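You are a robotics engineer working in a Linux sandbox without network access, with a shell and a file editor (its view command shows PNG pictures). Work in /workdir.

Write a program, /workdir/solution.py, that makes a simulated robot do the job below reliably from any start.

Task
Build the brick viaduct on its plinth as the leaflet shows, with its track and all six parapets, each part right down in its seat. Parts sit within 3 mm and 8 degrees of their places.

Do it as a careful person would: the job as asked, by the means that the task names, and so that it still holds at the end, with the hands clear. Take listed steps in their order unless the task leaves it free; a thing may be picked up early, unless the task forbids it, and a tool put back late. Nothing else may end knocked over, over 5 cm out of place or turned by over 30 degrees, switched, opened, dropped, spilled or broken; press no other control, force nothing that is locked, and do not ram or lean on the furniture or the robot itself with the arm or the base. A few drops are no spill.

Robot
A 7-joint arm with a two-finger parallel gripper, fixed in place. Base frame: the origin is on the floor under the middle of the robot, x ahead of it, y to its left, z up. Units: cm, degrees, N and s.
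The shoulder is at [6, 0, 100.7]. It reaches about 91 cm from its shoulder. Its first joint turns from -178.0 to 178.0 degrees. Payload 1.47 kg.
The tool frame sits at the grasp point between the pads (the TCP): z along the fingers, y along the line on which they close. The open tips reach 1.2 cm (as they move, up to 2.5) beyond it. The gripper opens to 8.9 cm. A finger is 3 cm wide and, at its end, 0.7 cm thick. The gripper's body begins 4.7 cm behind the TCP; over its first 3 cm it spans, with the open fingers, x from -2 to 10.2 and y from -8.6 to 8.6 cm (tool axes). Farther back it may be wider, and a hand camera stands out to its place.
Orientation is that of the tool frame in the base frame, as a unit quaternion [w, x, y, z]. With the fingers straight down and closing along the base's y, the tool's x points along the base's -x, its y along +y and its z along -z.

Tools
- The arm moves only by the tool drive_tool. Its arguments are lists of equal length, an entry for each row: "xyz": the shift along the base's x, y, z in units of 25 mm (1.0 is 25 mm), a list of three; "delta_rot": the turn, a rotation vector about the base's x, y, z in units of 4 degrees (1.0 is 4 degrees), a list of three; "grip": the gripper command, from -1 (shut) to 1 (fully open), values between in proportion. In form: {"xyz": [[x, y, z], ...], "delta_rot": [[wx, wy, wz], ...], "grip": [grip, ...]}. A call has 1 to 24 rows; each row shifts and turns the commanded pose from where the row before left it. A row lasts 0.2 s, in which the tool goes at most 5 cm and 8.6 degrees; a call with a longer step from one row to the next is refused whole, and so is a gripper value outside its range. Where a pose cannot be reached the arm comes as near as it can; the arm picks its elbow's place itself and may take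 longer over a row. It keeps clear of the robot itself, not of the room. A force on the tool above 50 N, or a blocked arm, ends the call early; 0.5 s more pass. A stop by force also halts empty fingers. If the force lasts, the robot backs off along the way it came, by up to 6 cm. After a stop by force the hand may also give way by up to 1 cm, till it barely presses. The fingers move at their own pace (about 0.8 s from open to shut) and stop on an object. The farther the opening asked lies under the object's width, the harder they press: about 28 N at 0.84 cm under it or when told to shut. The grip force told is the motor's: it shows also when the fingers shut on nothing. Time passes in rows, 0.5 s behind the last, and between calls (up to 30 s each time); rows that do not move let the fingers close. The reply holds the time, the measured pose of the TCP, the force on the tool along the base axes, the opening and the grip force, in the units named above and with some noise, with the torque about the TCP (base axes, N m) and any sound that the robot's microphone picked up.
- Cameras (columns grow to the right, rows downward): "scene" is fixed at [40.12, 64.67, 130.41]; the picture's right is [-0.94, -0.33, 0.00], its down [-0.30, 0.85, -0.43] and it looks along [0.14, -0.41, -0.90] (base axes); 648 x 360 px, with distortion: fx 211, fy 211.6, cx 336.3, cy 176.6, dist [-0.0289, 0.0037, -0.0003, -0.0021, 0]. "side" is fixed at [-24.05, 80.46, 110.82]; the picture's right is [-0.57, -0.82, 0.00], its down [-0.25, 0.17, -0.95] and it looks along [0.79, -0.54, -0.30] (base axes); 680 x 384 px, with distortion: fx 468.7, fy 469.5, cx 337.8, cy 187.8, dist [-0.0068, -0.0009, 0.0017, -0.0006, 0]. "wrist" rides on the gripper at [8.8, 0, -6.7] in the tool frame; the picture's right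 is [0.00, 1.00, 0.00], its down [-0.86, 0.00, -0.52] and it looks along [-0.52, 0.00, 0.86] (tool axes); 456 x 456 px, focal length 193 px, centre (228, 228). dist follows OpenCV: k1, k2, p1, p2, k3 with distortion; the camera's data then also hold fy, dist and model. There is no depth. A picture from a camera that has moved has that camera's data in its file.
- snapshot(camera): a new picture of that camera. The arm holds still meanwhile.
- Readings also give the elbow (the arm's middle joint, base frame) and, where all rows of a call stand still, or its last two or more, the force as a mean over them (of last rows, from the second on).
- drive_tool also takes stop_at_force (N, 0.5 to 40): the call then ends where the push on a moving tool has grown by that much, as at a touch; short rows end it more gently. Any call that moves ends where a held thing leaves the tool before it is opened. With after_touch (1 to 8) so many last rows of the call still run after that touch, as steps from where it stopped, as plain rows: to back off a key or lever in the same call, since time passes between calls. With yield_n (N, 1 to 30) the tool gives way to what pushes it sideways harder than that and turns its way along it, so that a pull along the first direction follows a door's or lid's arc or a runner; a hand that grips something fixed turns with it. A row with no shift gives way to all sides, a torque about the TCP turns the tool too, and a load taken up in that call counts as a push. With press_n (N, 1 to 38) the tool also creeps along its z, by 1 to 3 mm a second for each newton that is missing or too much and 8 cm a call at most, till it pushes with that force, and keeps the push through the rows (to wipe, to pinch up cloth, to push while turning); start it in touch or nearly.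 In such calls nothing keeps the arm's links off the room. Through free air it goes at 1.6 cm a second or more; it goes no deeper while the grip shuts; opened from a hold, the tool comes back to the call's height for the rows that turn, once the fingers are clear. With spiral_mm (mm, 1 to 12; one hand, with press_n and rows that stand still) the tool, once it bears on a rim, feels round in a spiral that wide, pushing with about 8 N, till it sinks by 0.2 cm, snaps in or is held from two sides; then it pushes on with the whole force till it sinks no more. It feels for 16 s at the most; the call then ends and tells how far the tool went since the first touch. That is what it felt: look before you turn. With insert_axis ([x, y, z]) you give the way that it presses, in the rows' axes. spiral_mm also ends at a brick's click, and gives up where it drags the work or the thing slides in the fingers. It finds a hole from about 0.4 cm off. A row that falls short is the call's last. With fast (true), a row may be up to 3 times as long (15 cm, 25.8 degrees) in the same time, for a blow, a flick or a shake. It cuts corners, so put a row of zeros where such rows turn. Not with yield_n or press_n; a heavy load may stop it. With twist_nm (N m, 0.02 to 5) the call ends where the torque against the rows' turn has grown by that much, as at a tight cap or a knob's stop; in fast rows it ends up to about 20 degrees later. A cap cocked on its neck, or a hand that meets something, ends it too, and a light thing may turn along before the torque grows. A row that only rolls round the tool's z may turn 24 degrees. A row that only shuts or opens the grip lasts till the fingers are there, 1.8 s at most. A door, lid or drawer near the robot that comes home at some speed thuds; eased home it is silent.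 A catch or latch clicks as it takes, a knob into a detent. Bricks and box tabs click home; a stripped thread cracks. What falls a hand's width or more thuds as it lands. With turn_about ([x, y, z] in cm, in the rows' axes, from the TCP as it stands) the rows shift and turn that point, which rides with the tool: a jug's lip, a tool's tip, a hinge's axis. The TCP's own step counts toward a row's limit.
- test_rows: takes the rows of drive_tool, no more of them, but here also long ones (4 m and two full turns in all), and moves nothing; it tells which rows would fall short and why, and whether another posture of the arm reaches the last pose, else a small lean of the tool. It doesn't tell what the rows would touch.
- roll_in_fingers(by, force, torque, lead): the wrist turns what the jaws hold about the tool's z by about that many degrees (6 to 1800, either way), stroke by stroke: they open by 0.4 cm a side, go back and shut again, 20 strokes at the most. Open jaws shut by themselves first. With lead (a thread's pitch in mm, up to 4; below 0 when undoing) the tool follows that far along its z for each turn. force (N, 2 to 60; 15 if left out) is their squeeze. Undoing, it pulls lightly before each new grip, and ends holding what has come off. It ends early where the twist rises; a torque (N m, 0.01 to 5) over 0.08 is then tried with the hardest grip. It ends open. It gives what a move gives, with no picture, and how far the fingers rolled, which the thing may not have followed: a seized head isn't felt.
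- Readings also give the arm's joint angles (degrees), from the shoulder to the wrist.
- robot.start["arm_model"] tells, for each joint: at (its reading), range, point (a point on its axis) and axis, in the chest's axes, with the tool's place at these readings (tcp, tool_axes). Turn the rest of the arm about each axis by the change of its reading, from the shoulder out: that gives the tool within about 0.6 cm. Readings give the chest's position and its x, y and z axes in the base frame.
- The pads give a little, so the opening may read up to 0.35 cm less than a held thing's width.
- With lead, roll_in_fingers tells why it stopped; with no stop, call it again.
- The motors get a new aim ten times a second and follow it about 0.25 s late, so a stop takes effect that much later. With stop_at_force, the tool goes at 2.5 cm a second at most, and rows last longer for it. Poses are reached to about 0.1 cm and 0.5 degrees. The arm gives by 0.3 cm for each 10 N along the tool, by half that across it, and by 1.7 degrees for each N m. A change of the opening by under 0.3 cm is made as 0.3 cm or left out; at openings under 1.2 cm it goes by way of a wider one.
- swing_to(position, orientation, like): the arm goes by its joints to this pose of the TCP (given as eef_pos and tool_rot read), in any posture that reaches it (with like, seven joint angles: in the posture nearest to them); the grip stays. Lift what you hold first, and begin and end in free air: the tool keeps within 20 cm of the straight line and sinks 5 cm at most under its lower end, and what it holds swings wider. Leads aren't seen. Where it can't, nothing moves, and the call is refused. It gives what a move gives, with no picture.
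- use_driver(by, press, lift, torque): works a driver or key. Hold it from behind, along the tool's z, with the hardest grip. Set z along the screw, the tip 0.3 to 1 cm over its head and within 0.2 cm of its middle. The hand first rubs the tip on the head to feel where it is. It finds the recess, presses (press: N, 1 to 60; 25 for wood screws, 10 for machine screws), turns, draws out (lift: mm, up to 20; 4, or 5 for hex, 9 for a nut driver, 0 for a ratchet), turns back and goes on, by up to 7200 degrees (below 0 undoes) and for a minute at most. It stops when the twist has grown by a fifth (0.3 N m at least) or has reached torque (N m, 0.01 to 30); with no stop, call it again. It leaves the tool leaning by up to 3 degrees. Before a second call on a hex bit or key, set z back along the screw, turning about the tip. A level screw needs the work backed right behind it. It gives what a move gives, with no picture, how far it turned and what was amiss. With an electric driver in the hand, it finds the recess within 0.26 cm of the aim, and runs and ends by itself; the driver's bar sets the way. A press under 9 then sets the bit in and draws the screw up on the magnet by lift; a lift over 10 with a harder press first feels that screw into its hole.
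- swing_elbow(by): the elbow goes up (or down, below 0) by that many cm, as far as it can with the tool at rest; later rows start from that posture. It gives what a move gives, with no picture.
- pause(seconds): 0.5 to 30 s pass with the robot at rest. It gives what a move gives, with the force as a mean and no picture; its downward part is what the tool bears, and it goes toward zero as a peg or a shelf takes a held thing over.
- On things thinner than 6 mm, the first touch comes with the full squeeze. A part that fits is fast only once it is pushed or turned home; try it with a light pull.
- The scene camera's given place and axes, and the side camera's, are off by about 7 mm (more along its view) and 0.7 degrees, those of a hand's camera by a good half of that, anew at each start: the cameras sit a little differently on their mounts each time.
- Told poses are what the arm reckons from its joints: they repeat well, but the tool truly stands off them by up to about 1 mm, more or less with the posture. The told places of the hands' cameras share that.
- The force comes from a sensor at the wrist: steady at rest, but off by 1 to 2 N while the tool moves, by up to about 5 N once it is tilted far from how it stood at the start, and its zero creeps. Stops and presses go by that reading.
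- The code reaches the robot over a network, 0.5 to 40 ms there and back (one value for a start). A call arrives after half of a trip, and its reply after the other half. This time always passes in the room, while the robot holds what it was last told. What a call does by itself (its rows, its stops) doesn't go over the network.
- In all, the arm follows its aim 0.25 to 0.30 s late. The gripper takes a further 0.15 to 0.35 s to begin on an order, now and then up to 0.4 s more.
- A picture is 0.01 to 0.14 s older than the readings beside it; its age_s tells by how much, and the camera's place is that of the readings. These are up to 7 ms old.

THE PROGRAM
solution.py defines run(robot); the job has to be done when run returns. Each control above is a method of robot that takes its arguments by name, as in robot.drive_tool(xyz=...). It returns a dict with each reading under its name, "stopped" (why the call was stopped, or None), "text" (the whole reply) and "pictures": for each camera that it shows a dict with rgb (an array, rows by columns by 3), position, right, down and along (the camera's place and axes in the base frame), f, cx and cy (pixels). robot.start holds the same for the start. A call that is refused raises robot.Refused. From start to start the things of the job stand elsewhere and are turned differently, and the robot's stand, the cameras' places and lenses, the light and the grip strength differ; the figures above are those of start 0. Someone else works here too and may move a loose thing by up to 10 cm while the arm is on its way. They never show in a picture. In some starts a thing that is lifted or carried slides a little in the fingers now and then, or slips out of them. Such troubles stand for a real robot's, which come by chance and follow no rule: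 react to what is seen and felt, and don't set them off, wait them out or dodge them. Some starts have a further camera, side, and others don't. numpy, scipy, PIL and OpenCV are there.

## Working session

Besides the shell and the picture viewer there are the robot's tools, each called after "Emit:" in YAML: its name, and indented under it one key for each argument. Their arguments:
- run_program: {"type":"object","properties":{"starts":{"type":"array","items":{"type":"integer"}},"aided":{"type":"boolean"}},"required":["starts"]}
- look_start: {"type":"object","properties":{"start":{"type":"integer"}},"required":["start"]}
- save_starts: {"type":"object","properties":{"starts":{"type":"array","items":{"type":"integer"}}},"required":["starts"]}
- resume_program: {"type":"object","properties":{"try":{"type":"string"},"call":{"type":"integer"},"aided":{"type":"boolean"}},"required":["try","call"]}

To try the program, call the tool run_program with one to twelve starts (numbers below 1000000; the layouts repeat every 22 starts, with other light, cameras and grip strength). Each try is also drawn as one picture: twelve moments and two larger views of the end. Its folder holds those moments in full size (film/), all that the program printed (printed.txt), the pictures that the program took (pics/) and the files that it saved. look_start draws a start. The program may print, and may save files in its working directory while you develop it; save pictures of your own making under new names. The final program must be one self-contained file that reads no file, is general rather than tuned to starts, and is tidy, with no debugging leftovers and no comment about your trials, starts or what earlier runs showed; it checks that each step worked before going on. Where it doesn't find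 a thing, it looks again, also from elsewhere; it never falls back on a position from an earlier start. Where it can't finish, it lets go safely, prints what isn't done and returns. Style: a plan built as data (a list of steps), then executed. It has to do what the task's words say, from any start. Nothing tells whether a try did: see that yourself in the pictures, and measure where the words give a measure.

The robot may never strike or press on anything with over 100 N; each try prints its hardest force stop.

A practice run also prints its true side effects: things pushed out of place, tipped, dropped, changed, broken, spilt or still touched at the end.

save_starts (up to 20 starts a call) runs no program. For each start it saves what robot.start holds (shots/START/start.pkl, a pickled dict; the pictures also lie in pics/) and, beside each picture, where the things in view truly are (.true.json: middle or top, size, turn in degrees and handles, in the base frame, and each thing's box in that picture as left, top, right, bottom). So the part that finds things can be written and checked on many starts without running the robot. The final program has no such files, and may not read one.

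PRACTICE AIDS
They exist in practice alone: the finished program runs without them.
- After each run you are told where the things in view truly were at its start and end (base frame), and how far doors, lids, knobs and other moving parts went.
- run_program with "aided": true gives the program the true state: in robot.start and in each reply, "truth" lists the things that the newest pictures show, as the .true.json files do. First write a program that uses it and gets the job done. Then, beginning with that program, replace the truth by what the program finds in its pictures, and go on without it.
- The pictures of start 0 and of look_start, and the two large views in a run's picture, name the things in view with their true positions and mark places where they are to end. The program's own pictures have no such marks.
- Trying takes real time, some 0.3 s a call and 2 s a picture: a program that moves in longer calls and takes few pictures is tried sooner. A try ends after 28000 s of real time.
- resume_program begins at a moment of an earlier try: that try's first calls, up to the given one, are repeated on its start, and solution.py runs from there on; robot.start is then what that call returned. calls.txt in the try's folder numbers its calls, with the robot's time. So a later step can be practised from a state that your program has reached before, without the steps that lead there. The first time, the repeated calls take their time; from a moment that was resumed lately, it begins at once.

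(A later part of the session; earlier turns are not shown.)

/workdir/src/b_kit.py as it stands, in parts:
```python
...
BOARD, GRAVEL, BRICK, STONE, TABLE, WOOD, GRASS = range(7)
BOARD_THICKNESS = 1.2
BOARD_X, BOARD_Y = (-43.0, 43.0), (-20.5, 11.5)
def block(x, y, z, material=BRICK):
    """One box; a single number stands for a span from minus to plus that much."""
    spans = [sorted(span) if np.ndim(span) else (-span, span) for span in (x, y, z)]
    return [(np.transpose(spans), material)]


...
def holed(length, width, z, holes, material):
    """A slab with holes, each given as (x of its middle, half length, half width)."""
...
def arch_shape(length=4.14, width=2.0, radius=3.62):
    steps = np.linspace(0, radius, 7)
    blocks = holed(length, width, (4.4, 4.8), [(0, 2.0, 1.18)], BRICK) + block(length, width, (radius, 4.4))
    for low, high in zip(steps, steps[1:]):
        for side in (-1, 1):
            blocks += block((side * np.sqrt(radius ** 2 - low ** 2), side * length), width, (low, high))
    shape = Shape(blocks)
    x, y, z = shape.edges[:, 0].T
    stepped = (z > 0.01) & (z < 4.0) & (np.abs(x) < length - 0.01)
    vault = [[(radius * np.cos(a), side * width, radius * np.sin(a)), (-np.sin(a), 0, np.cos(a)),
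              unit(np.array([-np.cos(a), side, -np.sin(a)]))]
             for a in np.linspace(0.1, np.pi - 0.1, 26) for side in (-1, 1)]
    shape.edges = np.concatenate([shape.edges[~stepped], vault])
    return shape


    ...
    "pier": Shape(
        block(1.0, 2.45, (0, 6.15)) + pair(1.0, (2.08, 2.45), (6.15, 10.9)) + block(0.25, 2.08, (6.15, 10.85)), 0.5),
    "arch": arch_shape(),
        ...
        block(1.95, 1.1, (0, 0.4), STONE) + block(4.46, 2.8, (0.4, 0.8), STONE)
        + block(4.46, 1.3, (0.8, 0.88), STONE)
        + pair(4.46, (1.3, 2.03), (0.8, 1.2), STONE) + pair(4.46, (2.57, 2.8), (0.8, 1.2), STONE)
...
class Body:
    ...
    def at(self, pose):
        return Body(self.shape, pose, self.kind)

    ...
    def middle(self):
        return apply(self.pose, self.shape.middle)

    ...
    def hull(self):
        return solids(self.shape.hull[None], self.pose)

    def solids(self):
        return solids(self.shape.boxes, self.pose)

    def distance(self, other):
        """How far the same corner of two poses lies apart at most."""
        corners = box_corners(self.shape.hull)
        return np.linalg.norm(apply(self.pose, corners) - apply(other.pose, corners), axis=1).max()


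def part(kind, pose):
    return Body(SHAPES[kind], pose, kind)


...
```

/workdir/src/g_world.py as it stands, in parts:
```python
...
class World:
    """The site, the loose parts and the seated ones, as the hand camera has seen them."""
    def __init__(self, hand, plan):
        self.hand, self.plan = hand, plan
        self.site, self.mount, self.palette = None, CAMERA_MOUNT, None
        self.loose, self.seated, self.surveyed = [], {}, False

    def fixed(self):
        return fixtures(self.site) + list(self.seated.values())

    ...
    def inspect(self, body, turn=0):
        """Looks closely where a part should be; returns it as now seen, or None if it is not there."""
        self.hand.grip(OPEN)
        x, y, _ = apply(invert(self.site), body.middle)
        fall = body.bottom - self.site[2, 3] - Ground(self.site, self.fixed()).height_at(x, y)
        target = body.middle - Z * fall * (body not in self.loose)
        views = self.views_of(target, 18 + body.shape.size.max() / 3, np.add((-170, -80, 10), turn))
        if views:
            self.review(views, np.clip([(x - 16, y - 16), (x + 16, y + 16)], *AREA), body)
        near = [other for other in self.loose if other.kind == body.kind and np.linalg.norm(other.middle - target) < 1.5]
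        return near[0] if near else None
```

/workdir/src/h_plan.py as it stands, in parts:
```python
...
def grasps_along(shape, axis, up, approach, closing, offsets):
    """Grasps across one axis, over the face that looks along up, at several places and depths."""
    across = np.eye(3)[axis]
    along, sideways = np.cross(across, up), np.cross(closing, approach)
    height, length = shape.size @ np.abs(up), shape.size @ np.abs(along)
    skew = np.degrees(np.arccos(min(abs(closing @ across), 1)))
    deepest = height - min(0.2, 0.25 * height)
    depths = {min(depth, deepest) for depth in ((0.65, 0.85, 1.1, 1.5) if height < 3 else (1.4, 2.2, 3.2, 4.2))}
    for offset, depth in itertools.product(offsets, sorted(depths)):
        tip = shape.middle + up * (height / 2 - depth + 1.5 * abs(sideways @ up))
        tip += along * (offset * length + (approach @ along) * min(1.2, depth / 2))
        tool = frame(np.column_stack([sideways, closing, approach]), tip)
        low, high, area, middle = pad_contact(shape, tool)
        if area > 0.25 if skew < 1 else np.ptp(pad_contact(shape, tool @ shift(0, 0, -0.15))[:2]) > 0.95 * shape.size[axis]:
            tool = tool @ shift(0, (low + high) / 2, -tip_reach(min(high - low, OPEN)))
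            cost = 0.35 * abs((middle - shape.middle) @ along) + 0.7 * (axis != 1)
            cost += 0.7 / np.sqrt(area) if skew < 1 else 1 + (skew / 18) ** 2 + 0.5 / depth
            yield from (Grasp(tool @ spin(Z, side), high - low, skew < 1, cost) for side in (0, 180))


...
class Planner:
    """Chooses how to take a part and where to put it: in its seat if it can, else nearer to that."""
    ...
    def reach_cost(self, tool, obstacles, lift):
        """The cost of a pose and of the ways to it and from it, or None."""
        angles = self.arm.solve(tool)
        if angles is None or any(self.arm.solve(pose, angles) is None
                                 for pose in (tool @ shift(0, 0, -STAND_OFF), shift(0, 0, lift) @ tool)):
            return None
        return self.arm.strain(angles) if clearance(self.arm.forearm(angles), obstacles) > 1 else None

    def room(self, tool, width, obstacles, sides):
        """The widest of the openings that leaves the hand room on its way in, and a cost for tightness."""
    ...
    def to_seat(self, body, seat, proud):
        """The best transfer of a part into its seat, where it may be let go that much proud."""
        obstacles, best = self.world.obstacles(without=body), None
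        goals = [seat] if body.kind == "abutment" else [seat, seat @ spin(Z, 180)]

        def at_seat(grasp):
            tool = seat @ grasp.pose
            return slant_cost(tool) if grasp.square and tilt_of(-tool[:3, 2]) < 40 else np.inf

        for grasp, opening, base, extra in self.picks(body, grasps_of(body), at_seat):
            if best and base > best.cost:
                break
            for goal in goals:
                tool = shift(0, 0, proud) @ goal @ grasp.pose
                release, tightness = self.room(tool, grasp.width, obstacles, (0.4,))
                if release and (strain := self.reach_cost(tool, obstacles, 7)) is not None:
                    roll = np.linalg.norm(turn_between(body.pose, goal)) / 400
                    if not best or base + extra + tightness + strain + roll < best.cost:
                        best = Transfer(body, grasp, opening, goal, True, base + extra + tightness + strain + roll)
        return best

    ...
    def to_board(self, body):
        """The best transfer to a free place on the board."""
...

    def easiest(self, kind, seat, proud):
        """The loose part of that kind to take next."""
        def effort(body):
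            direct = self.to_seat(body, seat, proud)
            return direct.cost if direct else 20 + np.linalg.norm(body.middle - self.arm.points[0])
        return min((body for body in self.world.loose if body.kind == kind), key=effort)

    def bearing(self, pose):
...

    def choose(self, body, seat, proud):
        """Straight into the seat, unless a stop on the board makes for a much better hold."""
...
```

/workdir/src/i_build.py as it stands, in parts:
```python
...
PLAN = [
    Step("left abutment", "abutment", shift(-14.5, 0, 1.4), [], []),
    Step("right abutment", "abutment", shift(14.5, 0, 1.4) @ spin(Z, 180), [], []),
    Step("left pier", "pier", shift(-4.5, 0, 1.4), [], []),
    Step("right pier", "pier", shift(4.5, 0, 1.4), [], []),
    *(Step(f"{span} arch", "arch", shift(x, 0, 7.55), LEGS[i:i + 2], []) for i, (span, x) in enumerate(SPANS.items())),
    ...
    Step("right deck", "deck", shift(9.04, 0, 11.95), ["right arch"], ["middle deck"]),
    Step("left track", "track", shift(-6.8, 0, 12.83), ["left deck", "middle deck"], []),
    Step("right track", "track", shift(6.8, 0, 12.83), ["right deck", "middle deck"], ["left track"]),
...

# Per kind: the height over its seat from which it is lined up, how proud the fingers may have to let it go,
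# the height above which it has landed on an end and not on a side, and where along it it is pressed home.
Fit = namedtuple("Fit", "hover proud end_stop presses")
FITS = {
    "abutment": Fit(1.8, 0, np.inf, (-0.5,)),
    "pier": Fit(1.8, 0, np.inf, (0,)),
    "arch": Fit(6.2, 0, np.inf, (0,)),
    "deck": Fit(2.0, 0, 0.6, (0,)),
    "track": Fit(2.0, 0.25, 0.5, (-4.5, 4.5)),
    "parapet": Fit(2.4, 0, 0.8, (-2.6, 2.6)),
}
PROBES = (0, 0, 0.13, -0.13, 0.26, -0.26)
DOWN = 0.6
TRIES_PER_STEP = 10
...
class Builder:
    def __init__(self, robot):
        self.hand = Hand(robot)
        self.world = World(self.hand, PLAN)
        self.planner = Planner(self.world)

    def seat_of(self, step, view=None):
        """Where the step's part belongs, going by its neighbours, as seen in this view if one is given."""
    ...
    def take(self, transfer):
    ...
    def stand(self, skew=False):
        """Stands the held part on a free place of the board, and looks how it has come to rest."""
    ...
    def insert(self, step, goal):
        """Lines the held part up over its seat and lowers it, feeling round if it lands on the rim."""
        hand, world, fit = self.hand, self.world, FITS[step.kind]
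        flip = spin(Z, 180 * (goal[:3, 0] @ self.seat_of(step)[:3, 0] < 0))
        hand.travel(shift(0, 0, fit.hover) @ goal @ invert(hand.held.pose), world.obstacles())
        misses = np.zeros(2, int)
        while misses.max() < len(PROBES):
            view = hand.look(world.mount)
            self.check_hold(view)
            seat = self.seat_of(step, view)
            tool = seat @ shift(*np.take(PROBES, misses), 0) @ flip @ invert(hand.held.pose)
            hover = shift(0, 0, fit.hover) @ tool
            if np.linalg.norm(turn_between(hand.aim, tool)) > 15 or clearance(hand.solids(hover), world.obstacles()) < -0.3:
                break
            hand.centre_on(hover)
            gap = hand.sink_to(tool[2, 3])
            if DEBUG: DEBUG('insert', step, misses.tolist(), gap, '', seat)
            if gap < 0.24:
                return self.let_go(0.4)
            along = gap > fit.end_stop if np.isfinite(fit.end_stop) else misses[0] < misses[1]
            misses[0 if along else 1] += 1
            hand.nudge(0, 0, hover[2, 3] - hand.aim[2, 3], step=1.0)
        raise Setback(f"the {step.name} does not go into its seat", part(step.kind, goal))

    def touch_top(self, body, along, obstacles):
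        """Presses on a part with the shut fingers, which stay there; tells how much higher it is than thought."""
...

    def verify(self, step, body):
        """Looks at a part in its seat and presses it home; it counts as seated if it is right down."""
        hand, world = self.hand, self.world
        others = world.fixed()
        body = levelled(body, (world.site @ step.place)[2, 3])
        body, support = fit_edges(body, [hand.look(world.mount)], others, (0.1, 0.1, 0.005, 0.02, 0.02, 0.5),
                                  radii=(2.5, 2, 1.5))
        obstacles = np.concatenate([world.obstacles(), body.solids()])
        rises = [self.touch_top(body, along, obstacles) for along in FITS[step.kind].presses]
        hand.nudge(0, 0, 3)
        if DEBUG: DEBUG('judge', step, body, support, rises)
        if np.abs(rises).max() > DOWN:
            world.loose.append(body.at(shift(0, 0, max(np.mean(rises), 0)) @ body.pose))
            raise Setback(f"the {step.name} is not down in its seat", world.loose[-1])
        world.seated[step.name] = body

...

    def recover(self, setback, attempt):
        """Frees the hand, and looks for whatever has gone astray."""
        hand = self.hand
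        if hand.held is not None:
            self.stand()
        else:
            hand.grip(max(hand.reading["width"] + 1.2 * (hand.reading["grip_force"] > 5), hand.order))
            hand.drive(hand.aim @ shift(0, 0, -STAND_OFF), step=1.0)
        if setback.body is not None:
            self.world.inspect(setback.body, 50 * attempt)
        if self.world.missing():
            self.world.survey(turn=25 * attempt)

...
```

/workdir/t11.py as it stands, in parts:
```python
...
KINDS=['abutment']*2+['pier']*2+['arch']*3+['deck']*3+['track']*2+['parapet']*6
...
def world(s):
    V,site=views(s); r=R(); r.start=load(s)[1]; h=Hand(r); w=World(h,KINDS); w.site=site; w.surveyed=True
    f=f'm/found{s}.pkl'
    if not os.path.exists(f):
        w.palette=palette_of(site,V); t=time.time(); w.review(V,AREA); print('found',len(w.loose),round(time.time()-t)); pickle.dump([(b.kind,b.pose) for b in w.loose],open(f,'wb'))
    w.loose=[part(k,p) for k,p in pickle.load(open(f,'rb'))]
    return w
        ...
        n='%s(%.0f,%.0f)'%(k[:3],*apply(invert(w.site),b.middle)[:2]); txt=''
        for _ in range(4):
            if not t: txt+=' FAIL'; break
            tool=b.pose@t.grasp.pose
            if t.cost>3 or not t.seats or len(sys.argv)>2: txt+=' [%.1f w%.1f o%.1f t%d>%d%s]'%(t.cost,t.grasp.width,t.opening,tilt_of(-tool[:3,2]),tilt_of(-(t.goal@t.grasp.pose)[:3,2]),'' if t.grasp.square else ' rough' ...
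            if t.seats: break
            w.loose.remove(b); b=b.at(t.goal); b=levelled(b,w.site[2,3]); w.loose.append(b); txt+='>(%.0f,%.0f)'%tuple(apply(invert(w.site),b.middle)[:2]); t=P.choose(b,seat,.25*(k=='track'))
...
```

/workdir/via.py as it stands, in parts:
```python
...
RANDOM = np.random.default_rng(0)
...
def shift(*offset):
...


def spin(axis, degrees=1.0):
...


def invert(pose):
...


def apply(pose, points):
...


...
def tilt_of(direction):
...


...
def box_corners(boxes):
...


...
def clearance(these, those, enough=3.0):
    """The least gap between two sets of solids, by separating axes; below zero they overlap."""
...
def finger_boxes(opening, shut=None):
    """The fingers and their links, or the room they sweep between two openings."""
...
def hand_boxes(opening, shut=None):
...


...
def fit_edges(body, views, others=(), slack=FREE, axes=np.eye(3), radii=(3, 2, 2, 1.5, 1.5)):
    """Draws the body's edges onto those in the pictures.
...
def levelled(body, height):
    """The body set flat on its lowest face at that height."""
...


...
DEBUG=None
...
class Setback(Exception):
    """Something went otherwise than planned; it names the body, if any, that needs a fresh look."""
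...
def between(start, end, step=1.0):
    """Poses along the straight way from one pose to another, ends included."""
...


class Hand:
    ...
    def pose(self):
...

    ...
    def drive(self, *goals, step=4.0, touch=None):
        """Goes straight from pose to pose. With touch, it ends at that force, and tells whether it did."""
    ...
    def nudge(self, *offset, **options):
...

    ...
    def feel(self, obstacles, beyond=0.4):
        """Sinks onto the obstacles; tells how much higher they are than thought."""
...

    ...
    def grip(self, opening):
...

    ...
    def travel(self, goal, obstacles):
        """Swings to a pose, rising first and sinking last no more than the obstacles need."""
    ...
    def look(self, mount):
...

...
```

```bash
cd /workdir; python - <<'E'
def sub(path,old,new,count=1):
    s=open(path).read(); assert old in s,(path,old); open(path,'w').write(s.replace(old,new,count))
p='src/b_kit.py'
sub(p,"holed(length, width, (4.4, 4.8), [(0, 2.0, 1.18)], BRICK) + block(length, width, (radius, 4.4))","holed(length, width, (4.35, 4.8), [(0, 2.0, 1.18)], BRICK) + block(length, width, (radius, 4.35))")
sub(p,"block(4.46, 1.3, (0.8, 0.88), STONE)","block(4.46, 1.3, (0.8, 0.95), STONE)")
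sub(p,"block(0.25, 2.08, (6.15, 10.85))","block(0.25, 2.08, (6.15, 10.9))")
p='src/h_plan.py'
sub(p,"cost += 0.7 / np.sqrt(area) if skew < 1 else 1 + (skew / 18) ** 2 + 0.5 / depth","cost += 0.8 / depth + (0.7 / np.sqrt(area) if skew < 1 else 1 + (skew / 18) ** 2)")
sub(p,'''    def easiest(self''','''    def elbow_room(self, body):
        """How much free ground a part would have round it if it lay flat where it is, up to 4 cm."""
        site = self.world.site
        x, y, _ = apply(invert(site) @ body.pose, box_corners(body.shape.hull)).T
        on_board = (np.abs(x) < BOARD_X[1]) & (y > BOARD_Y[0]) & (y < BOARD_Y[1])
        if on_board.any() != on_board.all() or y.min() < BOARD_Y[0] - 1 or np.abs(x).max() > 52:
            return -np.inf
        flat = levelled(body, site[2, 3] - BOARD_THICKNESS * (not on_board.all()))
        obstacles = self.world.obstacles(without=self.dragged)
        return clearance(flat.hull(), np.delete(obstacles, [0, 1] if on_board.all() else [1], 0), 4) - (not on_board.all())

    def pushers(self, body):
        """Poses of the shut hand with its lowest point on the part's middle, upright ones first."""
        tips = box_corners(finger_boxes(0)[:2]).reshape(-1, 3)
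        length = body.pose[:3, (body.shape.size * (1 - body.pose[2, :3] ** 2)).argmax()]
        top = np.r_[body.middle[:2], 2 * body.middle[2] - body.bottom]
        for tilt, roll in itertools.product((0, 20, 35), (0, 180, 90, 270)):
            turn = (spin(np.cross(self.bearing(body.pose), Z), tilt)
                    @ spin(Z, roll + np.degrees(np.arctan2(length[1], length[0]))) @ spin(X, 180))
            points = apply(turn, tips)
            yield shift(top - points[points[:, 2] < points[:, 2].min() + 0.2].mean(0)) @ turn

    def to_drag(self, body):
        """A pose of the shut hand on a hemmed-in part and a move that slides it clear, or None."""
        self.dragged = body
        obstacles, options = self.world.obstacles(without=body), []

        def free(move):
            return clearance(body.at(shift(move + 0.2 * Z) @ body.pose).hull(), obstacles, 0.0)

        for heading in range(0, 360, 15):
            direction = apply(spin(Z, heading), self.world.site[:3, 0])
            for distance in np.arange(1.5, 30, 1.5):
                if free(distance * direction) < free(0 * Z) - 0.05:
                    break
                moved = body.at(shift(distance * direction) @ body.pose)
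                far = max(np.linalg.norm((moved.middle - self.arm.points[0])[:2]) - 62, 0)
                options.append((0.06 * distance + 0.1 * far - self.elbow_room(moved) + 0.3 * RANDOM.random(),
                                distance * direction))
        for cost, move in sorted(options, key=lambda option: option[0])[:40]:
            for tool in self.pushers(body) if np.isfinite(cost) else ():
                way = between(tool, shift(move) @ tool, 2.0)
                if (clearance(solids(hand_boxes(0), way + [shift(0, 0, 3) @ tool]), obstacles) > 0.05
                        and all(self.reach_cost(pose, obstacles, 4) is not None for pose in (way[0], way[-1]))):
                    return tool, move
        return None

    def easiest(self''')
s=open(p).read()
s=s.replace("    def elbow_room(self, body):","    def elbow_room(self, body, obstacles):").replace("        obstacles = self.world.obstacles(without=self.dragged)\n","").replace("        self.dragged = body\n","").replace("self.elbow_room(moved)","self.elbow_room(moved, obstacles)")
open(p,'w').write(s)

p='src/i_build.py'
s=open(p).read()
s=s.replace("0, 12.83)","0, 12.9)").replace("DOWN = 0.6","DOWN = 0.15")
a=s.index('# Per kind'); b=s.index('PROBES =')
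s=s[:a]+'''# Per kind: the height over its seat from which it is lined up, how proud the fingers may have to let it go,
# how high it stands on the seat's rim, the height above which it has landed on a neighbour's end instead,
# and where along it it is pressed home.
Fit = namedtuple("Fit", "hover proud rim end_stop presses")
FITS = {
    "abutment": Fit(1.8, 0, 0.65, None, (-0.5,)),
    "pier": Fit(1.8, 0, 0.65, None, (0,)),
    "arch": Fit(6.2, 0, 0.6, None, (0,)),
    "deck": Fit(2.0, 0, 0.4, 0.6, (0,)),
    "track": Fit(2.0, 0.25, 0.27, 0.45, (-4.5, 4.5)),
    "parapet": Fit(2.4, 0, 0.38, 0.8, (-2.6, 2.6)),
}
'''+s[b:]
s=s.replace("            if gap < 0.24:","            if gap < 0.6 * fit.rim:").replace("gap > fit.end_stop if np.isfinite(fit.end_stop) else","gap > fit.end_stop if fit.end_stop else")
a=s.index('    def verify(self'); b=s.index('    def recover(self')
s=s[:a]+'''    def press(self, body, along, obstacles):
        """Presses a part down and, if it stands a little proud, rubs it to and fro till it sinks in."""
        hand = self.hand
        rise = self.touch_top(body, along, obstacles)
        if DOWN < rise < 0.9:
            if DEBUG: DEBUG('rub', round(rise, 2))
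            rubs = [(0, 0), (0, 0.3), (0, -0.3), (0, 0), (0.3, 0), (-0.3, 0), (0, 0)]
            hand.drive(*(hand.aim @ shift(*rub, 0.12) for rub in rubs), step=0.15)
            hand.nudge(0, 0, 0.6)
            rise = hand.feel(obstacles)
        return rise

    def verify(self, step, body):
        """Looks at a part in its seat and presses it home; it counts as seated if it is right down."""
        hand, world = self.hand, self.world
        body = levelled(body, (world.site @ step.place)[2, 3])
        body, support = fit_edges(body, [hand.look(world.mount)], world.fixed(), (0.1, 0.1, 0.005, 0.02, 0.02, 0.5),
                                  radii=(2.5, 2, 1.5))
        obstacles = np.concatenate([world.obstacles(), body.solids()])
        rises = [self.press(body, along, obstacles) for along in FITS[step.kind].presses]
        hand.nudge(0, 0, 3)
        if DEBUG: DEBUG('judge', step, body, support, rises)
        if np.abs(rises).max() > DOWN:
            world.loose.append(body.at(shift(0, 0, max(np.mean(rises), 0)) @ body.pose))
            self.stands_proud = True
            raise Setback(f"the {step.name} is not down in its seat", world.loose[-1])
        world.seated[step.name] = body

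    def drag(self, body):
        """Slides a part that cannot be grasped where it lies to where it has more room."""
        hand, world = self.hand, self.world
        if (plan := self.planner.to_drag(body)) is None:
            raise Setback(f"a {body.kind} can be neither grasped nor pushed", body)
        tool, move = plan
        if DEBUG: DEBUG('drag', body, (move @ world.site[:3, :3]).round(1), round(tilt_of(-tool[:3, 2])))
        hand.grip(0)
        hand.travel(shift(0, 0, 3) @ tool, world.obstacles())
        if np.isfinite(hand.feel(world.obstacles(), beyond=1.0)):
            hand.nudge(0, 0, -0.15)
            start = hand.aim
            hand.nudge(move, step=0.5, touch=15)
            world.loose.remove(body)
            body = body.at(shift((hand.aim - start)[:3, 3]) @ body.pose)
            world.loose.append(body)
        hand.nudge(0, 0, 4)
        world.inspect(body)

    def shift_part(self, body, transfer):
        """Takes a part to a free place, by the transfer if there is one."""
        if transfer is None:
            self.drag(body)
        else:
            self.take(transfer)
            self.stand(skew=not transfer.grasp.square)

    def advance(self, step, attempt):
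        """Moves one part: into the step's seat, or else to where that is easier."""
        world, planner, proud = self.world, self.planner, FITS[step.kind].proud
        seat = part(step.kind, self.seat_of(step))
        above = seat.at(shift(0, 0, 0.5) @ seat.pose).hull()
        in_the_way = [body for body in world.loose if clearance(body.solids(), above) < 0]
        if not in_the_way and not any(body.kind == step.kind for body in world.loose):
            raise Setback(f"no {step.kind} is in sight")
        body = in_the_way[0] if in_the_way else planner.easiest(step.kind, seat.pose, proud)
        pressed, self.stands_proud = self.stands_proud, False
        if body.kind == step.kind and not pressed and min(map(body.distance, seat.ways_round())) < 0.9:
            world.loose.remove(body)
            self.verify(step, body)
            return
        if body.pose[2, 2] < 0.9999 and body not in world.fresh and not (body := world.inspect(body, 50 * attempt)):
            return
        transfer = planner.choose(body, seat.pose, proud) if body.kind == step.kind else planner.to_board(body)
        if DEBUG: DEBUG('plan', step, body, transfer)
        if transfer and transfer.seats:
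            self.take(transfer)
            self.verify(step, self.insert(step, transfer.goal))
        else:
            self.shift_part(body, transfer)

'''+s[b:]
s=s.replace("        self.planner = Planner(self.world)\n","        self.planner = Planner(self.world)\n        self.stands_proud = False\n")
open(p,'w').write(s)
sub('src/b_kit.py','''    def distance(self, other):''','''    def ways_round(self):
        """The poses in which a part looks and fits the same."""
        return [self] if self.kind == "abutment" else [self, self.at(self.pose @ spin(Z, 180))]

    def distance(self, other):''')
p='src/g_world.py'
sub(p,"        self.loose, self.seated, self.surveyed = [], {}, False","        self.loose, self.fresh, self.seated, self.surveyed = [], [], {}, False")
sub(p,"        near = [other for other in self.loose if other.kind == body.kind and np.linalg.norm(other.middle - target) < 1.5]\n        return near[0] if near else None",
"        self.fresh = [other for other in self.loose if other.kind == body.kind and np.linalg.norm(other.middle - target) < 3]\n        return min(self.fresh, key=lambda other: np.linalg.norm(other.middle - target), default=None)")
sub('src/h_plan.py','goals = [seat] if body.kind == "abutment" else [seat, seat @ spin(Z, 180)]','goals = [way.pose for way in body.at(seat).ways_round()]')
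E
sh mk.sh
python - <<'E'
s=open('/workdir/t11.py').read()
s=s.replace("w=World(h,KINDS)","w=World(h,PLAN)").replace("12.83","12.9")
s=s.replace("            if not t: txt+=' FAIL'; break","""            if not t:
                d=P.to_drag(b)
                if d is None: txt+=' FAIL'; break
                w.loose.remove(b); b=b.at(shift(d[1])@b.pose); x=apply(invert(w.site),b.middle); b=levelled(b,w.site[2,3]-1.2*(abs(x[0])>43)); w.loose.append(b); txt+=' drag%s t%d'%((d[1]@w.site[:3,:3])[:2].round(1),tilt_of(-d[0][:3,2])); t=P.choose(b,seat,.25*(k=='track')); continue""").replace("range(4)","range(5)")
open('/workdir/t11.py','w').write(s)
E
rm -f m/found*; (timeout 560 python t11.py 1,4,12,19,7 > o1.txt 2>&1 &) ; timeout 560 python t11.py 13,18,20,2,3 > o2.txt 2>&1; sleep 5; cat o1.txt o2.txt
```

```text
found 18 49
13 22 s par(45,-12) [7.2 w1.9 o3.7 t14>68 rough]>(-33,-2) [6.4 w0.6 o2.4 t57>32]
found 18 33
18 35 s tra(9,-16) [3.0 w2.5 o4.3 t0>0] | par(47,-2) [8.9 w1.7 o2.9 t19>70]>(-33,-7) [6.4 w0.6 o2.4 t57>32]
found 18 40
20 23 s arc(43,11) [4.6 w4.3 o6.1 t24>24 rough]>(27,0) | tra(-9,-16) [3.1 w2.5 o4.3 t0>0]
found 18 36
2 34 s pie(-53,-4) [6.6 w2.0 o3.8 t19>69]>(-33,6) | par(42,-3) [3.4 w0.8 o2.6 t14>15 rough]>(-36,-9)
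found 18 34
3 29 s abu(-54,-15) [6.1 w3.1 o5.0 t69>19] | tra(-9,-16) [3.7 w2.5 o4.3 t10>9] | par(45,-16) [3.9 w0.6 o2.4 t19>20]
```

```bash
cd /workdir; cat o1.txt; ps aux | grep python | head; ls; wc -l src/*.py; cat devrun.py; cat solution.py
```

```text
agent     4102  0.0  0.0   7696  3252 ?        S    17:07   0:00 timeout 560 python t11.py 1,4,12,19,7
agent     4130  0.0  0.0   4320  2640 ?        S    17:14   0:00 grep python
__pycache__
big.py
cal.pkl
col.pkl
dev.py
devrun.py
dg.sh
kin.py
lay.py
m
m1.py
m2.py
m3.py
meas.py
mk.sh
mont.py
n
o1.txt
o2.txt
pics
prof
rr.py
runs
shots
solution.py
src
src_v1
start0
t1.py
t10.py
t11.py
t2.py
t3.py
t4.py
t5.py
t6.py
t7.py
t8.py
t9.py
tr.py
v
via.py
  118 src/a_geom.py
  164 src/b_kit.py
   32 src/c_hand.py
  242 src/d_view.py
  263 src/e_find.py
  227 src/f_arm.py
  124 src/g_world.py
  270 src/h_plan.py
  314 src/i_build.py
 1754 total
"""dev wrapper: records calls, prints diagnostics"""
import sys,os,pickle,time,traceback,shutil
import numpy as np
KN={'viaduct abutment':'abutment','viaduct pier':'pier','viaduct arch':'arch','deck slab':'deck','viaduct track':'track','parapet wall':'parapet'}
LIMITS={'setbacks':7,'sim':1300}
class Cap(Exception): pass
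class Rec:
    def __init__(s,r): s.r=r; s.start=r.start; s.Refused=r.Refused; s.log=[]; s.truth=[]; s.t=0; s.n=0
    def __getattr__(s,name):
        def call(**k):
            s.n+=1
            if s.t-s.start['t']>LIMITS['sim']: raise Cap()
            try: out=getattr(s.r,name)(**k)
            except s.r.Refused as e: s.log.append((name,k,str(e))); s.note('REFUSED',name,str(e)[:150]); raise
            s.t=out.get('t',s.t)
            if out.get('stopped') and 'as was asked' not in out['stopped']: s.note('STOP',out['stopped'][:150])
            if name=='snapshot': s.truth=out.get('truth') or []
            s.log.append((name,k,out)); return out
        return call
    def note(s,*a):
        with open('diag.txt','a') as f: print('%4d %4.0f'%(s.n,s.t),*a,file=f)
def hook(via,rec):
    B={}; init=via.Builder.__init__
    def ini(self,robot): init(self,robot); B['b']=self
    via.Builder.__init__=ini
    r=lambda a,n=2:np.round(a,n).tolist()
    def loc(b):
        w=B['b'].world; l=via.invert(w.site)@b.pose
        return '%s(%.2f,%.2f,%.2f y%.0f t%.0f)'%(b.kind[:3],*via.apply(l,b.shape.middle),np.degrees(np.arctan2(l[1,0],l[0,0])),via.tilt_of(l[:3,2]))
    def err(b):
        c=[t for t in rec.truth if KN.get(t['name'])==b.kind]
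        if not c: return ''
        t=min(c,key=lambda t:np.linalg.norm(t['centre']-b.middle)); d=(b.middle-t['centre'])@B['b'].world.site[:3,:3]
        return 'e%s t%s'%(str(r(d)).replace(' ',''),t['tilt']) if np.linalg.norm(d)<3 else ''
    def dbg(what,*a):
        if not isinstance(what,str): rec.note('   confirm',loc(a[0]),r(what.quality(a[0])),err(a[0])); return
        if what=='hold':
            d=via.apply(a[1].pose,a[1].shape.middle)-via.apply(a[0].pose,a[0].shape.middle); rec.note('  hold',r(d),r(via.turn_between(a[0].pose,a[1].pose),1),r(a[2]),err(a[1].at(B['b'].hand.pose@a[1].pose)))
        elif what=='sight': rec.note('  sight',r(a[1].middle-a[0].middle),r(a[2]),err(a[1]))
        elif what=='insert': rec.note('  insert',a[1],'gap',r(a[2]),'seat',r((via.invert(B['b'].world.site@a[0].place)@a[4])[:2,3]))
        elif what=='judge': rec.note('  judge',loc(a[1]),r(a[2]),r(a[3]),err(a[1]))
        elif what=='plan':
            t=a[2]; rec.note('PLAN',a[0].name,loc(a[1]),t and '%s cost %.1f w%.1f o%.1f t%.0f>%.0f sq%d'%('seat' if t.seats else loc(a[1].at(t.goal)),t.cost,t.grasp.width,t.opening,via.tilt_of(-(a[1].pose@t.grasp.pose)[:3,2]),via.tilt_of(-(t.goal@t.grasp.pose)[:3,2]),t.grasp.square))
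        else: rec.note(what,*[loc(x) if hasattr(x,'kind') and hasattr(x,'pose') else x for x in a])
    via.DEBUG=dbg
    def pr(*a):
        print(*a); rec.note('!!',*a); B['n']=B.get('n',0)+1
        if B['n']>=LIMITS['setbacks']: raise Cap()
    via.print=pr
    return B
def run(robot,main=None):
    shutil.copy('/workdir/via.py','via_used.py'); sys.path.insert(0,os.getcwd()); import via_used as via
    rec=Rec(robot); B=hook(via,rec); t0=time.time()
    try: (main(via,rec) if main else via.run(rec))
    except Cap: print('CAP')
    except Exception: print(traceback.format_exc()[-900:]); rec.note(traceback.format_exc())
    finally:
        import cv2
        for _,_,o in rec.log:
            for p in (o.get('pictures') or {}).values() if isinstance(o,dict) else (): p['rgb']=cv2.imencode('.png',p['rgb'])[1]
        pickle.dump((robot.start,rec.log),open('rec.pkl','wb'))
        print('calls',rec.n,'sim',round(rec.t),'real',round(time.time()-t0),'cpu',round(time.process_time()))
import sys; sys.path.insert(0,'/workdir')
from devrun import run
```

```bash
cd /workdir; cat src/a_geom.py src/b_kit.py src/c_hand.py
```

```text
"""Builds the brick viaduct: finds each part, turns it upright if need be, seats it, checks it.

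Lengths are in cm. A pose is a 4x4 matrix in the base frame. The "site" is the frame of the kit's
board: its origin lies on the board under the plinth's middle, x runs along the viaduct, y away
from the robot and z up. A part's frame has its origin in the middle of its foot.
"""
import functools
import itertools
from collections import namedtuple

import cv2
import numpy as np
from scipy.spatial.transform import Rotation

cv2.setNumThreads(1)
RANDOM = np.random.default_rng(0)

# ------------------------------------------------------------------------------------ geometry

X, Y, Z = np.eye(3)
CORNERS = np.array(list(itertools.product((0, 1), repeat=3)))


def frame(rotation=np.eye(3), position=(0, 0, 0)):
    pose = np.eye(4)
    pose[:3, :3], pose[:3, 3] = rotation, position
    return pose


def shift(*offset):
    return frame(position=np.ravel(offset))


def spin(axis, degrees=1.0):
    return frame(cv2.Rodrigues(np.radians(np.asarray(axis, float) * degrees))[0])


def invert(pose):
    return frame(pose[:3, :3].T, -pose[:3, 3] @ pose[:3, :3])


def apply(pose, points):
    return points @ pose[:3, :3].T + pose[:3, 3]


def about(point, motion):
    """The motion, carried out about a point instead of the origin."""
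    return shift(point) @ motion @ shift(-np.asarray(point))


def unit(vector):
    return vector / (np.linalg.norm(vector, axis=-1, keepdims=True) + 1e-12)


def turn_between(start, end):
    """The rotation vector, in degrees, that takes one pose's orientation to the other's."""
    return np.degrees(Rotation.from_matrix(end[:3, :3] @ start[:3, :3].T).as_rotvec())


def tilt_of(direction):
    return np.degrees(np.arccos(np.clip(direction[2], -1, 1)))


def aligning(source, target):
    """The least turn that takes one direction to another."""
    axis = np.cross(source, target)
    return spin(unit(axis), np.degrees(np.arctan2(np.linalg.norm(axis), source @ target)))


def box_corners(boxes):
    return boxes[..., :1, :] + CORNERS * (boxes[..., 1:, :] - boxes[..., :1, :])


def within(boxes, points):
    return ((points[:, None] > boxes[:, 0]) & (points[:, None] < boxes[:, 1])).all(2)


def hidden(boxes, points, eye):
    """Which of the points the boxes hide from the eye."""
    ray = eye - points
    ray[np.abs(ray) < 1e-9] = 1e-9
    enter, leave = 0.0, 1.0
    for axis in range(3):
        low, high = ((boxes[:, side, axis, None] - points[:, axis]) / ray[:, axis] for side in (0, 1))
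        enter = np.maximum(enter, np.minimum(low, high))
        leave = np.minimum(leave, np.maximum(low, high))
    return (leave > enter).any(0)


def solids(boxes, poses):
    """Boxes put at poses, as rows of middle, half sizes and the three axes."""
    poses = np.reshape(poses, (-1, 4, 4))
    rows = np.empty((len(poses), len(boxes), 5, 3))
    rows[:, :, 0] = np.einsum("pij,bj->pbi", poses[:, :3, :3], boxes.mean(1)) + poses[:, None, :3, 3]
    rows[:, :, 1] = (boxes[:, 1] - boxes[:, 0]) / 2
    rows[:, :, 2:] = poses[:, None, :3, :3].transpose(0, 1, 3, 2)
    return rows.reshape(-1, 5, 3)


def clearance(these, those, enough=3.0):
    """The least gap between two sets of solids, by separating axes; below zero they overlap."""
    def extent(rows):
        return np.einsum("na,nai->ni", rows[:, 1], np.abs(rows[:, 2:]))

    apart = np.abs(these[:, None, 0] - those[:, 0]) - extent(these)[:, None] - extent(those)
    i, j = np.nonzero(apart.max(2) < enough)
    if not len(i):
        return enough
    a, b = these[i], those[j]
    crossed = np.cross(a[:, 2:, None], b[:, None, 2:]).reshape(-1, 9, 3)
    axes = np.concatenate([a[:, 2:], b[:, 2:], unit(crossed)], 1)
    gap = np.abs(axes @ (a[:, 0] - b[:, 0])[..., None])
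    for rows in (a, b):
        gap -= np.abs(axes @ rows[:, 2:].transpose(0, 2, 1)) @ rows[:, 1, :, None]
    gap[:, 6:][np.linalg.norm(crossed, axis=2) < 1e-3] = -np.inf
    return min(enough, gap.max(1).min())


# ------------------------------------------------------------------------------------- the kit

BOARD, GRAVEL, BRICK, STONE, TABLE, WOOD, GRASS = range(7)
BOARD_THICKNESS = 1.2
BOARD_X, BOARD_Y = (-43.0, 43.0), (-20.5, 11.5)


def block(x, y, z, material=BRICK):
    """One box; a single number stands for a span from minus to plus that much."""
    spans = [sorted(span) if np.ndim(span) else (-span, span) for span in (x, y, z)]
    return [(np.transpose(spans), material)]


def pair(x, y, z, material=BRICK):
    """A box and its mirror image across y = 0."""
    return block(x, y, z, material) + block(x, np.negative(y), z, material)


def holed(length, width, z, holes, material):
    """A slab with holes, each given as (x of its middle, half length, half width)."""
    blocks, start = [], -length
    for middle, half, wide in holes:
        blocks += block((start, middle - half), width, z, material)
        blocks += pair((middle - half, middle + half), (wide, width), z, material)
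        start = middle + half
    return blocks + block((start, length), width, z, material)


class Shape:
    """A union of boxes, with sample points along its edges and on its skin."""

    def __init__(self, blocks, step=0.4):
        self.boxes = np.array([box for box, _ in blocks], float)
        self.materials = np.array([material for _, material in blocks])
        self.hull = np.array([self.boxes[:, 0].min(0), self.boxes[:, 1].max(0)])
        self.middle, self.size = self.hull.mean(0), self.hull[1] - self.hull[0]
        self.corners = box_corners(self.boxes).reshape(-1, 3)
        self.step, self.edges = step, self._edge_samples(step)
        self.skin, self.fine_skin = self._skin_samples(600), self._skin_samples(6000)

    def material_at(self, points):
        hits = within(self.boxes, points)
        return np.where(hits.any(1), self.materials[hits.argmax(1)], -1)

    def _edge_samples(self, step):
        """Rows of point, direction and the way out of the body."""
        rows = []
        for (low, high), axis in itertools.product(self.boxes, range(3)):
            along, first, second = np.roll(np.eye(3), -axis, 0)
            count = max(1, round((high - low)[axis] / step))
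            share = (np.arange(count)[:, None] + 0.5) / count * along
            points = low + (high - low) * np.vstack([share + c for c in CORNERS if not c[axis]])
            quarters = np.array([first + second, first - second, -first - second, second - first])
            around = np.array([self.material_at(points + 0.004 * q) for q in quarters]).T
            filled = (around >= 0).sum(1)
            seam = (filled == 2) & (np.where(around >= 0, around, GRASS).min(1) < around.max(1))
            out = unit((around < 0) @ quarters)
            rows.append(np.stack([points, 0 * points + along, out], 1)[(filled % 2 == 1) | seam])
        rows = np.concatenate(rows)
        return rows[np.unique(rows[:, :2].round(2).reshape(-1, 6), axis=0, return_index=True)[1]]

    def _skin_samples(self, tries):
        """Points, normals, materials, and the area that each point stands for."""
        sizes = self.boxes[:, 1] - self.boxes[:, 0]
        areas = (sizes.prod(1, keepdims=True) / sizes).ravel()
        box, axis = np.divmod(np.searchsorted(np.cumsum(areas), (np.arange(tries) + 0.5) / tries * areas.sum()), 3)
        share = (np.arange(tries)[:, None] * (0.8191725, 0.6710436, 0.5497005) + 0.5) % 1
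        side = np.arange(tries) % 2
        share[np.arange(tries), axis] = side
        points, normals = self.boxes[box, 0] + share * sizes[box], np.eye(3)[axis] * (2 * side[:, None] - 1)
        outer = self.material_at(points + 0.004 * normals) < 0
        return points[outer], normals[outer], self.materials[box][outer], 2 * areas.sum() / tries


def arch_shape(length=4.14, width=2.0, radius=3.62):
    steps = np.linspace(0, radius, 7)
    blocks = holed(length, width, (4.35, 4.8), [(0, 2.0, 1.18)], BRICK) + block(length, width, (radius, 4.35))
    for low, high in zip(steps, steps[1:]):
        for side in (-1, 1):
            blocks += block((side * np.sqrt(radius ** 2 - low ** 2), side * length), width, (low, high))
    shape = Shape(blocks)
    x, y, z = shape.edges[:, 0].T
    stepped = (z > 0.01) & (z < 4.0) & (np.abs(x) < length - 0.01)
    vault = [[(radius * np.cos(a), side * width, radius * np.sin(a)), (-np.sin(a), 0, np.cos(a)),
              unit(np.array([-np.cos(a), side, -np.sin(a)]))]
             for a in np.linspace(0.1, np.pi - 0.1, 26) for side in (-1, 1)]
    shape.edges = np.concatenate([shape.edges[~stepped], vault])
    return shape


SHAPES = {
    "abutment": Shape(
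        block(2.0, 2.45, (0, 6.15)) + block((-2.0, 1.15), 2.45, (6.15, 10.9))
        + pair((1.15, 2.0), (2.1, 2.45), (6.15, 10.9)) + block((-2.0, 0.85), 2.45, (10.9, 11.5), STONE)
        + block((-2.0, 0.85), 1.25, (11.5, 12.0), GRAVEL) + pair((-2.0, 0.85), (0.44, 0.56), (12.0, 12.27), GRAVEL)
        + pair((-2.0, 0.85), (2.0, 2.6), (11.5, 12.88))
        + pair((-2.0, 0.85), (2.0, 2.6), (12.88, 12.9), STONE), 0.5),
    "pier": Shape(
        block(1.0, 2.45, (0, 6.15)) + pair(1.0, (2.08, 2.45), (6.15, 10.9)) + block(0.25, 2.08, (6.15, 10.9)), 0.5),
    "arch": arch_shape(),
    "deck": Shape(
        block(1.95, 1.1, (0, 0.4), STONE) + block(4.46, 2.8, (0.4, 0.8), STONE)
        + block(4.46, 1.3, (0.8, 0.95), STONE)
        + pair(4.46, (1.3, 2.03), (0.8, 1.2), STONE) + pair(4.46, (2.57, 2.8), (0.8, 1.2), STONE)
        + pair((4.0, 4.46), (2.03, 2.57), (0.8, 1.2), STONE) + pair((-4.0, -4.46), (2.03, 2.57), (0.8, 1.2), STONE)),
    "track": Shape(block(6.73, 1.25, (0, 0.57), GRAVEL) + pair(6.73, (0.44, 0.56), (0.57, 0.8), GRAVEL)),
    "parapet": Shape(
        block(4.0, 0.25, (0, 0.4)) + block(4.39, 0.29, (0.4, 1.68)) + block(4.39, 0.29, (1.68, 1.7), STONE), 0.3),
}

SOCKETS = [(-14.5, 2.02, 2.46), (-4.5, 1.02, 2.46), (4.5, 1.02, 2.46), (14.5, 2.02, 2.46)]
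LAWN = Shape(holed(17.8, 5.0, (1.4, 2.2), SOCKETS, GRASS), 0.6)
PLINTH = Shape(holed(17.8, 5.0, (1.4, 2.2), SOCKETS, GRASS) + block(18.0, 5.2, (0, 1.4)), 0.6)
RACK = Shape(holed(10.8, 0.8, (0, 0.7), [(-5.9, 4.05, 0.3), (5.9, 4.05, 0.3)], WOOD))
STAND = Shape(block(0.4, 1.8, (0, 0.7), WOOD))
BOARD_TILES = Shape([tile for xs in itertools.pairwise(np.linspace(*BOARD_X, 9))
                     for ys in itertools.pairwise(np.linspace(*BOARD_Y, 4))
                     for tile in block(xs, ys, (-0.01, 0), BOARD)], 5)
LEAFLET, LEAFLET_POSE = np.array([[(-22, 0, 0), (23, 12, 34)]]), shift(0, 14.5, -BOARD_THICKNESS) @ spin(X, -30)


class Body:
    """A shape at a pose."""

    def __init__(self, shape, pose, kind=None):
        self.shape, self.pose, self.kind = shape, pose, kind

    def at(self, pose):
        return Body(self.shape, pose, self.kind)

    @property
    def middle(self):
        return apply(self.pose, self.shape.middle)

    @property
    def bottom(self):
        return apply(self.pose, self.shape.corners)[:, 2].min()

    def hull(self):
        return solids(self.shape.hull[None], self.pose)

    def solids(self):
        return solids(self.shape.boxes, self.pose)

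    def ways_round(self):
        """The poses in which a part looks and fits the same."""
        return [self] if self.kind == "abutment" else [self, self.at(self.pose @ spin(Z, 180))]

    def distance(self, other):
        """How far the same corner of two poses lies apart at most."""
        corners = box_corners(self.shape.hull)
        return np.linalg.norm(apply(self.pose, corners) - apply(other.pose, corners), axis=1).max()


def part(kind, pose):
    return Body(SHAPES[kind], pose, kind)


def fixtures(site):
    """What is fast to the board: the parapet racks, the track stands and the plinth."""
    return ([Body(RACK, site @ shift(31.5, y, 0)) for y in (-9, -13, -17)]
            + [Body(STAND, site @ shift(x, -15.5, 0)) for x in (-12.5, -4.5, 4.5, 12.5)] + [Body(PLINTH, site)])


# ------------------------------------------------------------------------------------ the hand

OPEN = 8.89
CAMERA_MOUNT = frame(np.array([(0, 1, 0), (-0.8557, 0, -0.5174), (-0.5174, 0, 0.8557)]).T, (8.66, 0, -6.76))


def tip_reach(opening):
    """How far the finger tips stand beyond the TCP; the linkage swings them out as they shut."""
    return np.sqrt(5.5 ** 2 - (opening / 2 - 0.9) ** 2) - 3.0


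def finger_boxes(opening, shut=None):
    """The fingers and their links, or the room they sweep between two openings."""
    shut = opening if shut is None else shut
    inner, outer, tip, root = shut / 2, opening / 2, tip_reach(shut), tip_reach(opening)
    blocks = (pair(1.5, (inner, outer + 0.78), (root - 1.0, tip))
              + pair(1.5, (inner, outer + 1.15), (root - 3.0, tip - 1.0))
              + pair(1.6, (inner, outer + 2.6), (root - 4.4, root - 3.0))
              + pair(1.8, (0, outer + 4.2), (-8.0, root - 4.4)))
    return np.array([box for box, _ in blocks])


PALM_BOXES = np.array([box for box, _ in
                       block(2.6, 5.3, (-7.7, -4.7)) + block(3.9, 5.4, (-15, -7.7))
                       + block((0, 10.4), 1.6, (-11.5, -4.7)) + block((-5.2, 0), 2.2, (-12.7, -8.1))
                       + block(4.8, 6.5, (-30, -15))])


def hand_boxes(opening, shut=None):
    return np.concatenate([finger_boxes(opening, shut), PALM_BOXES])
```

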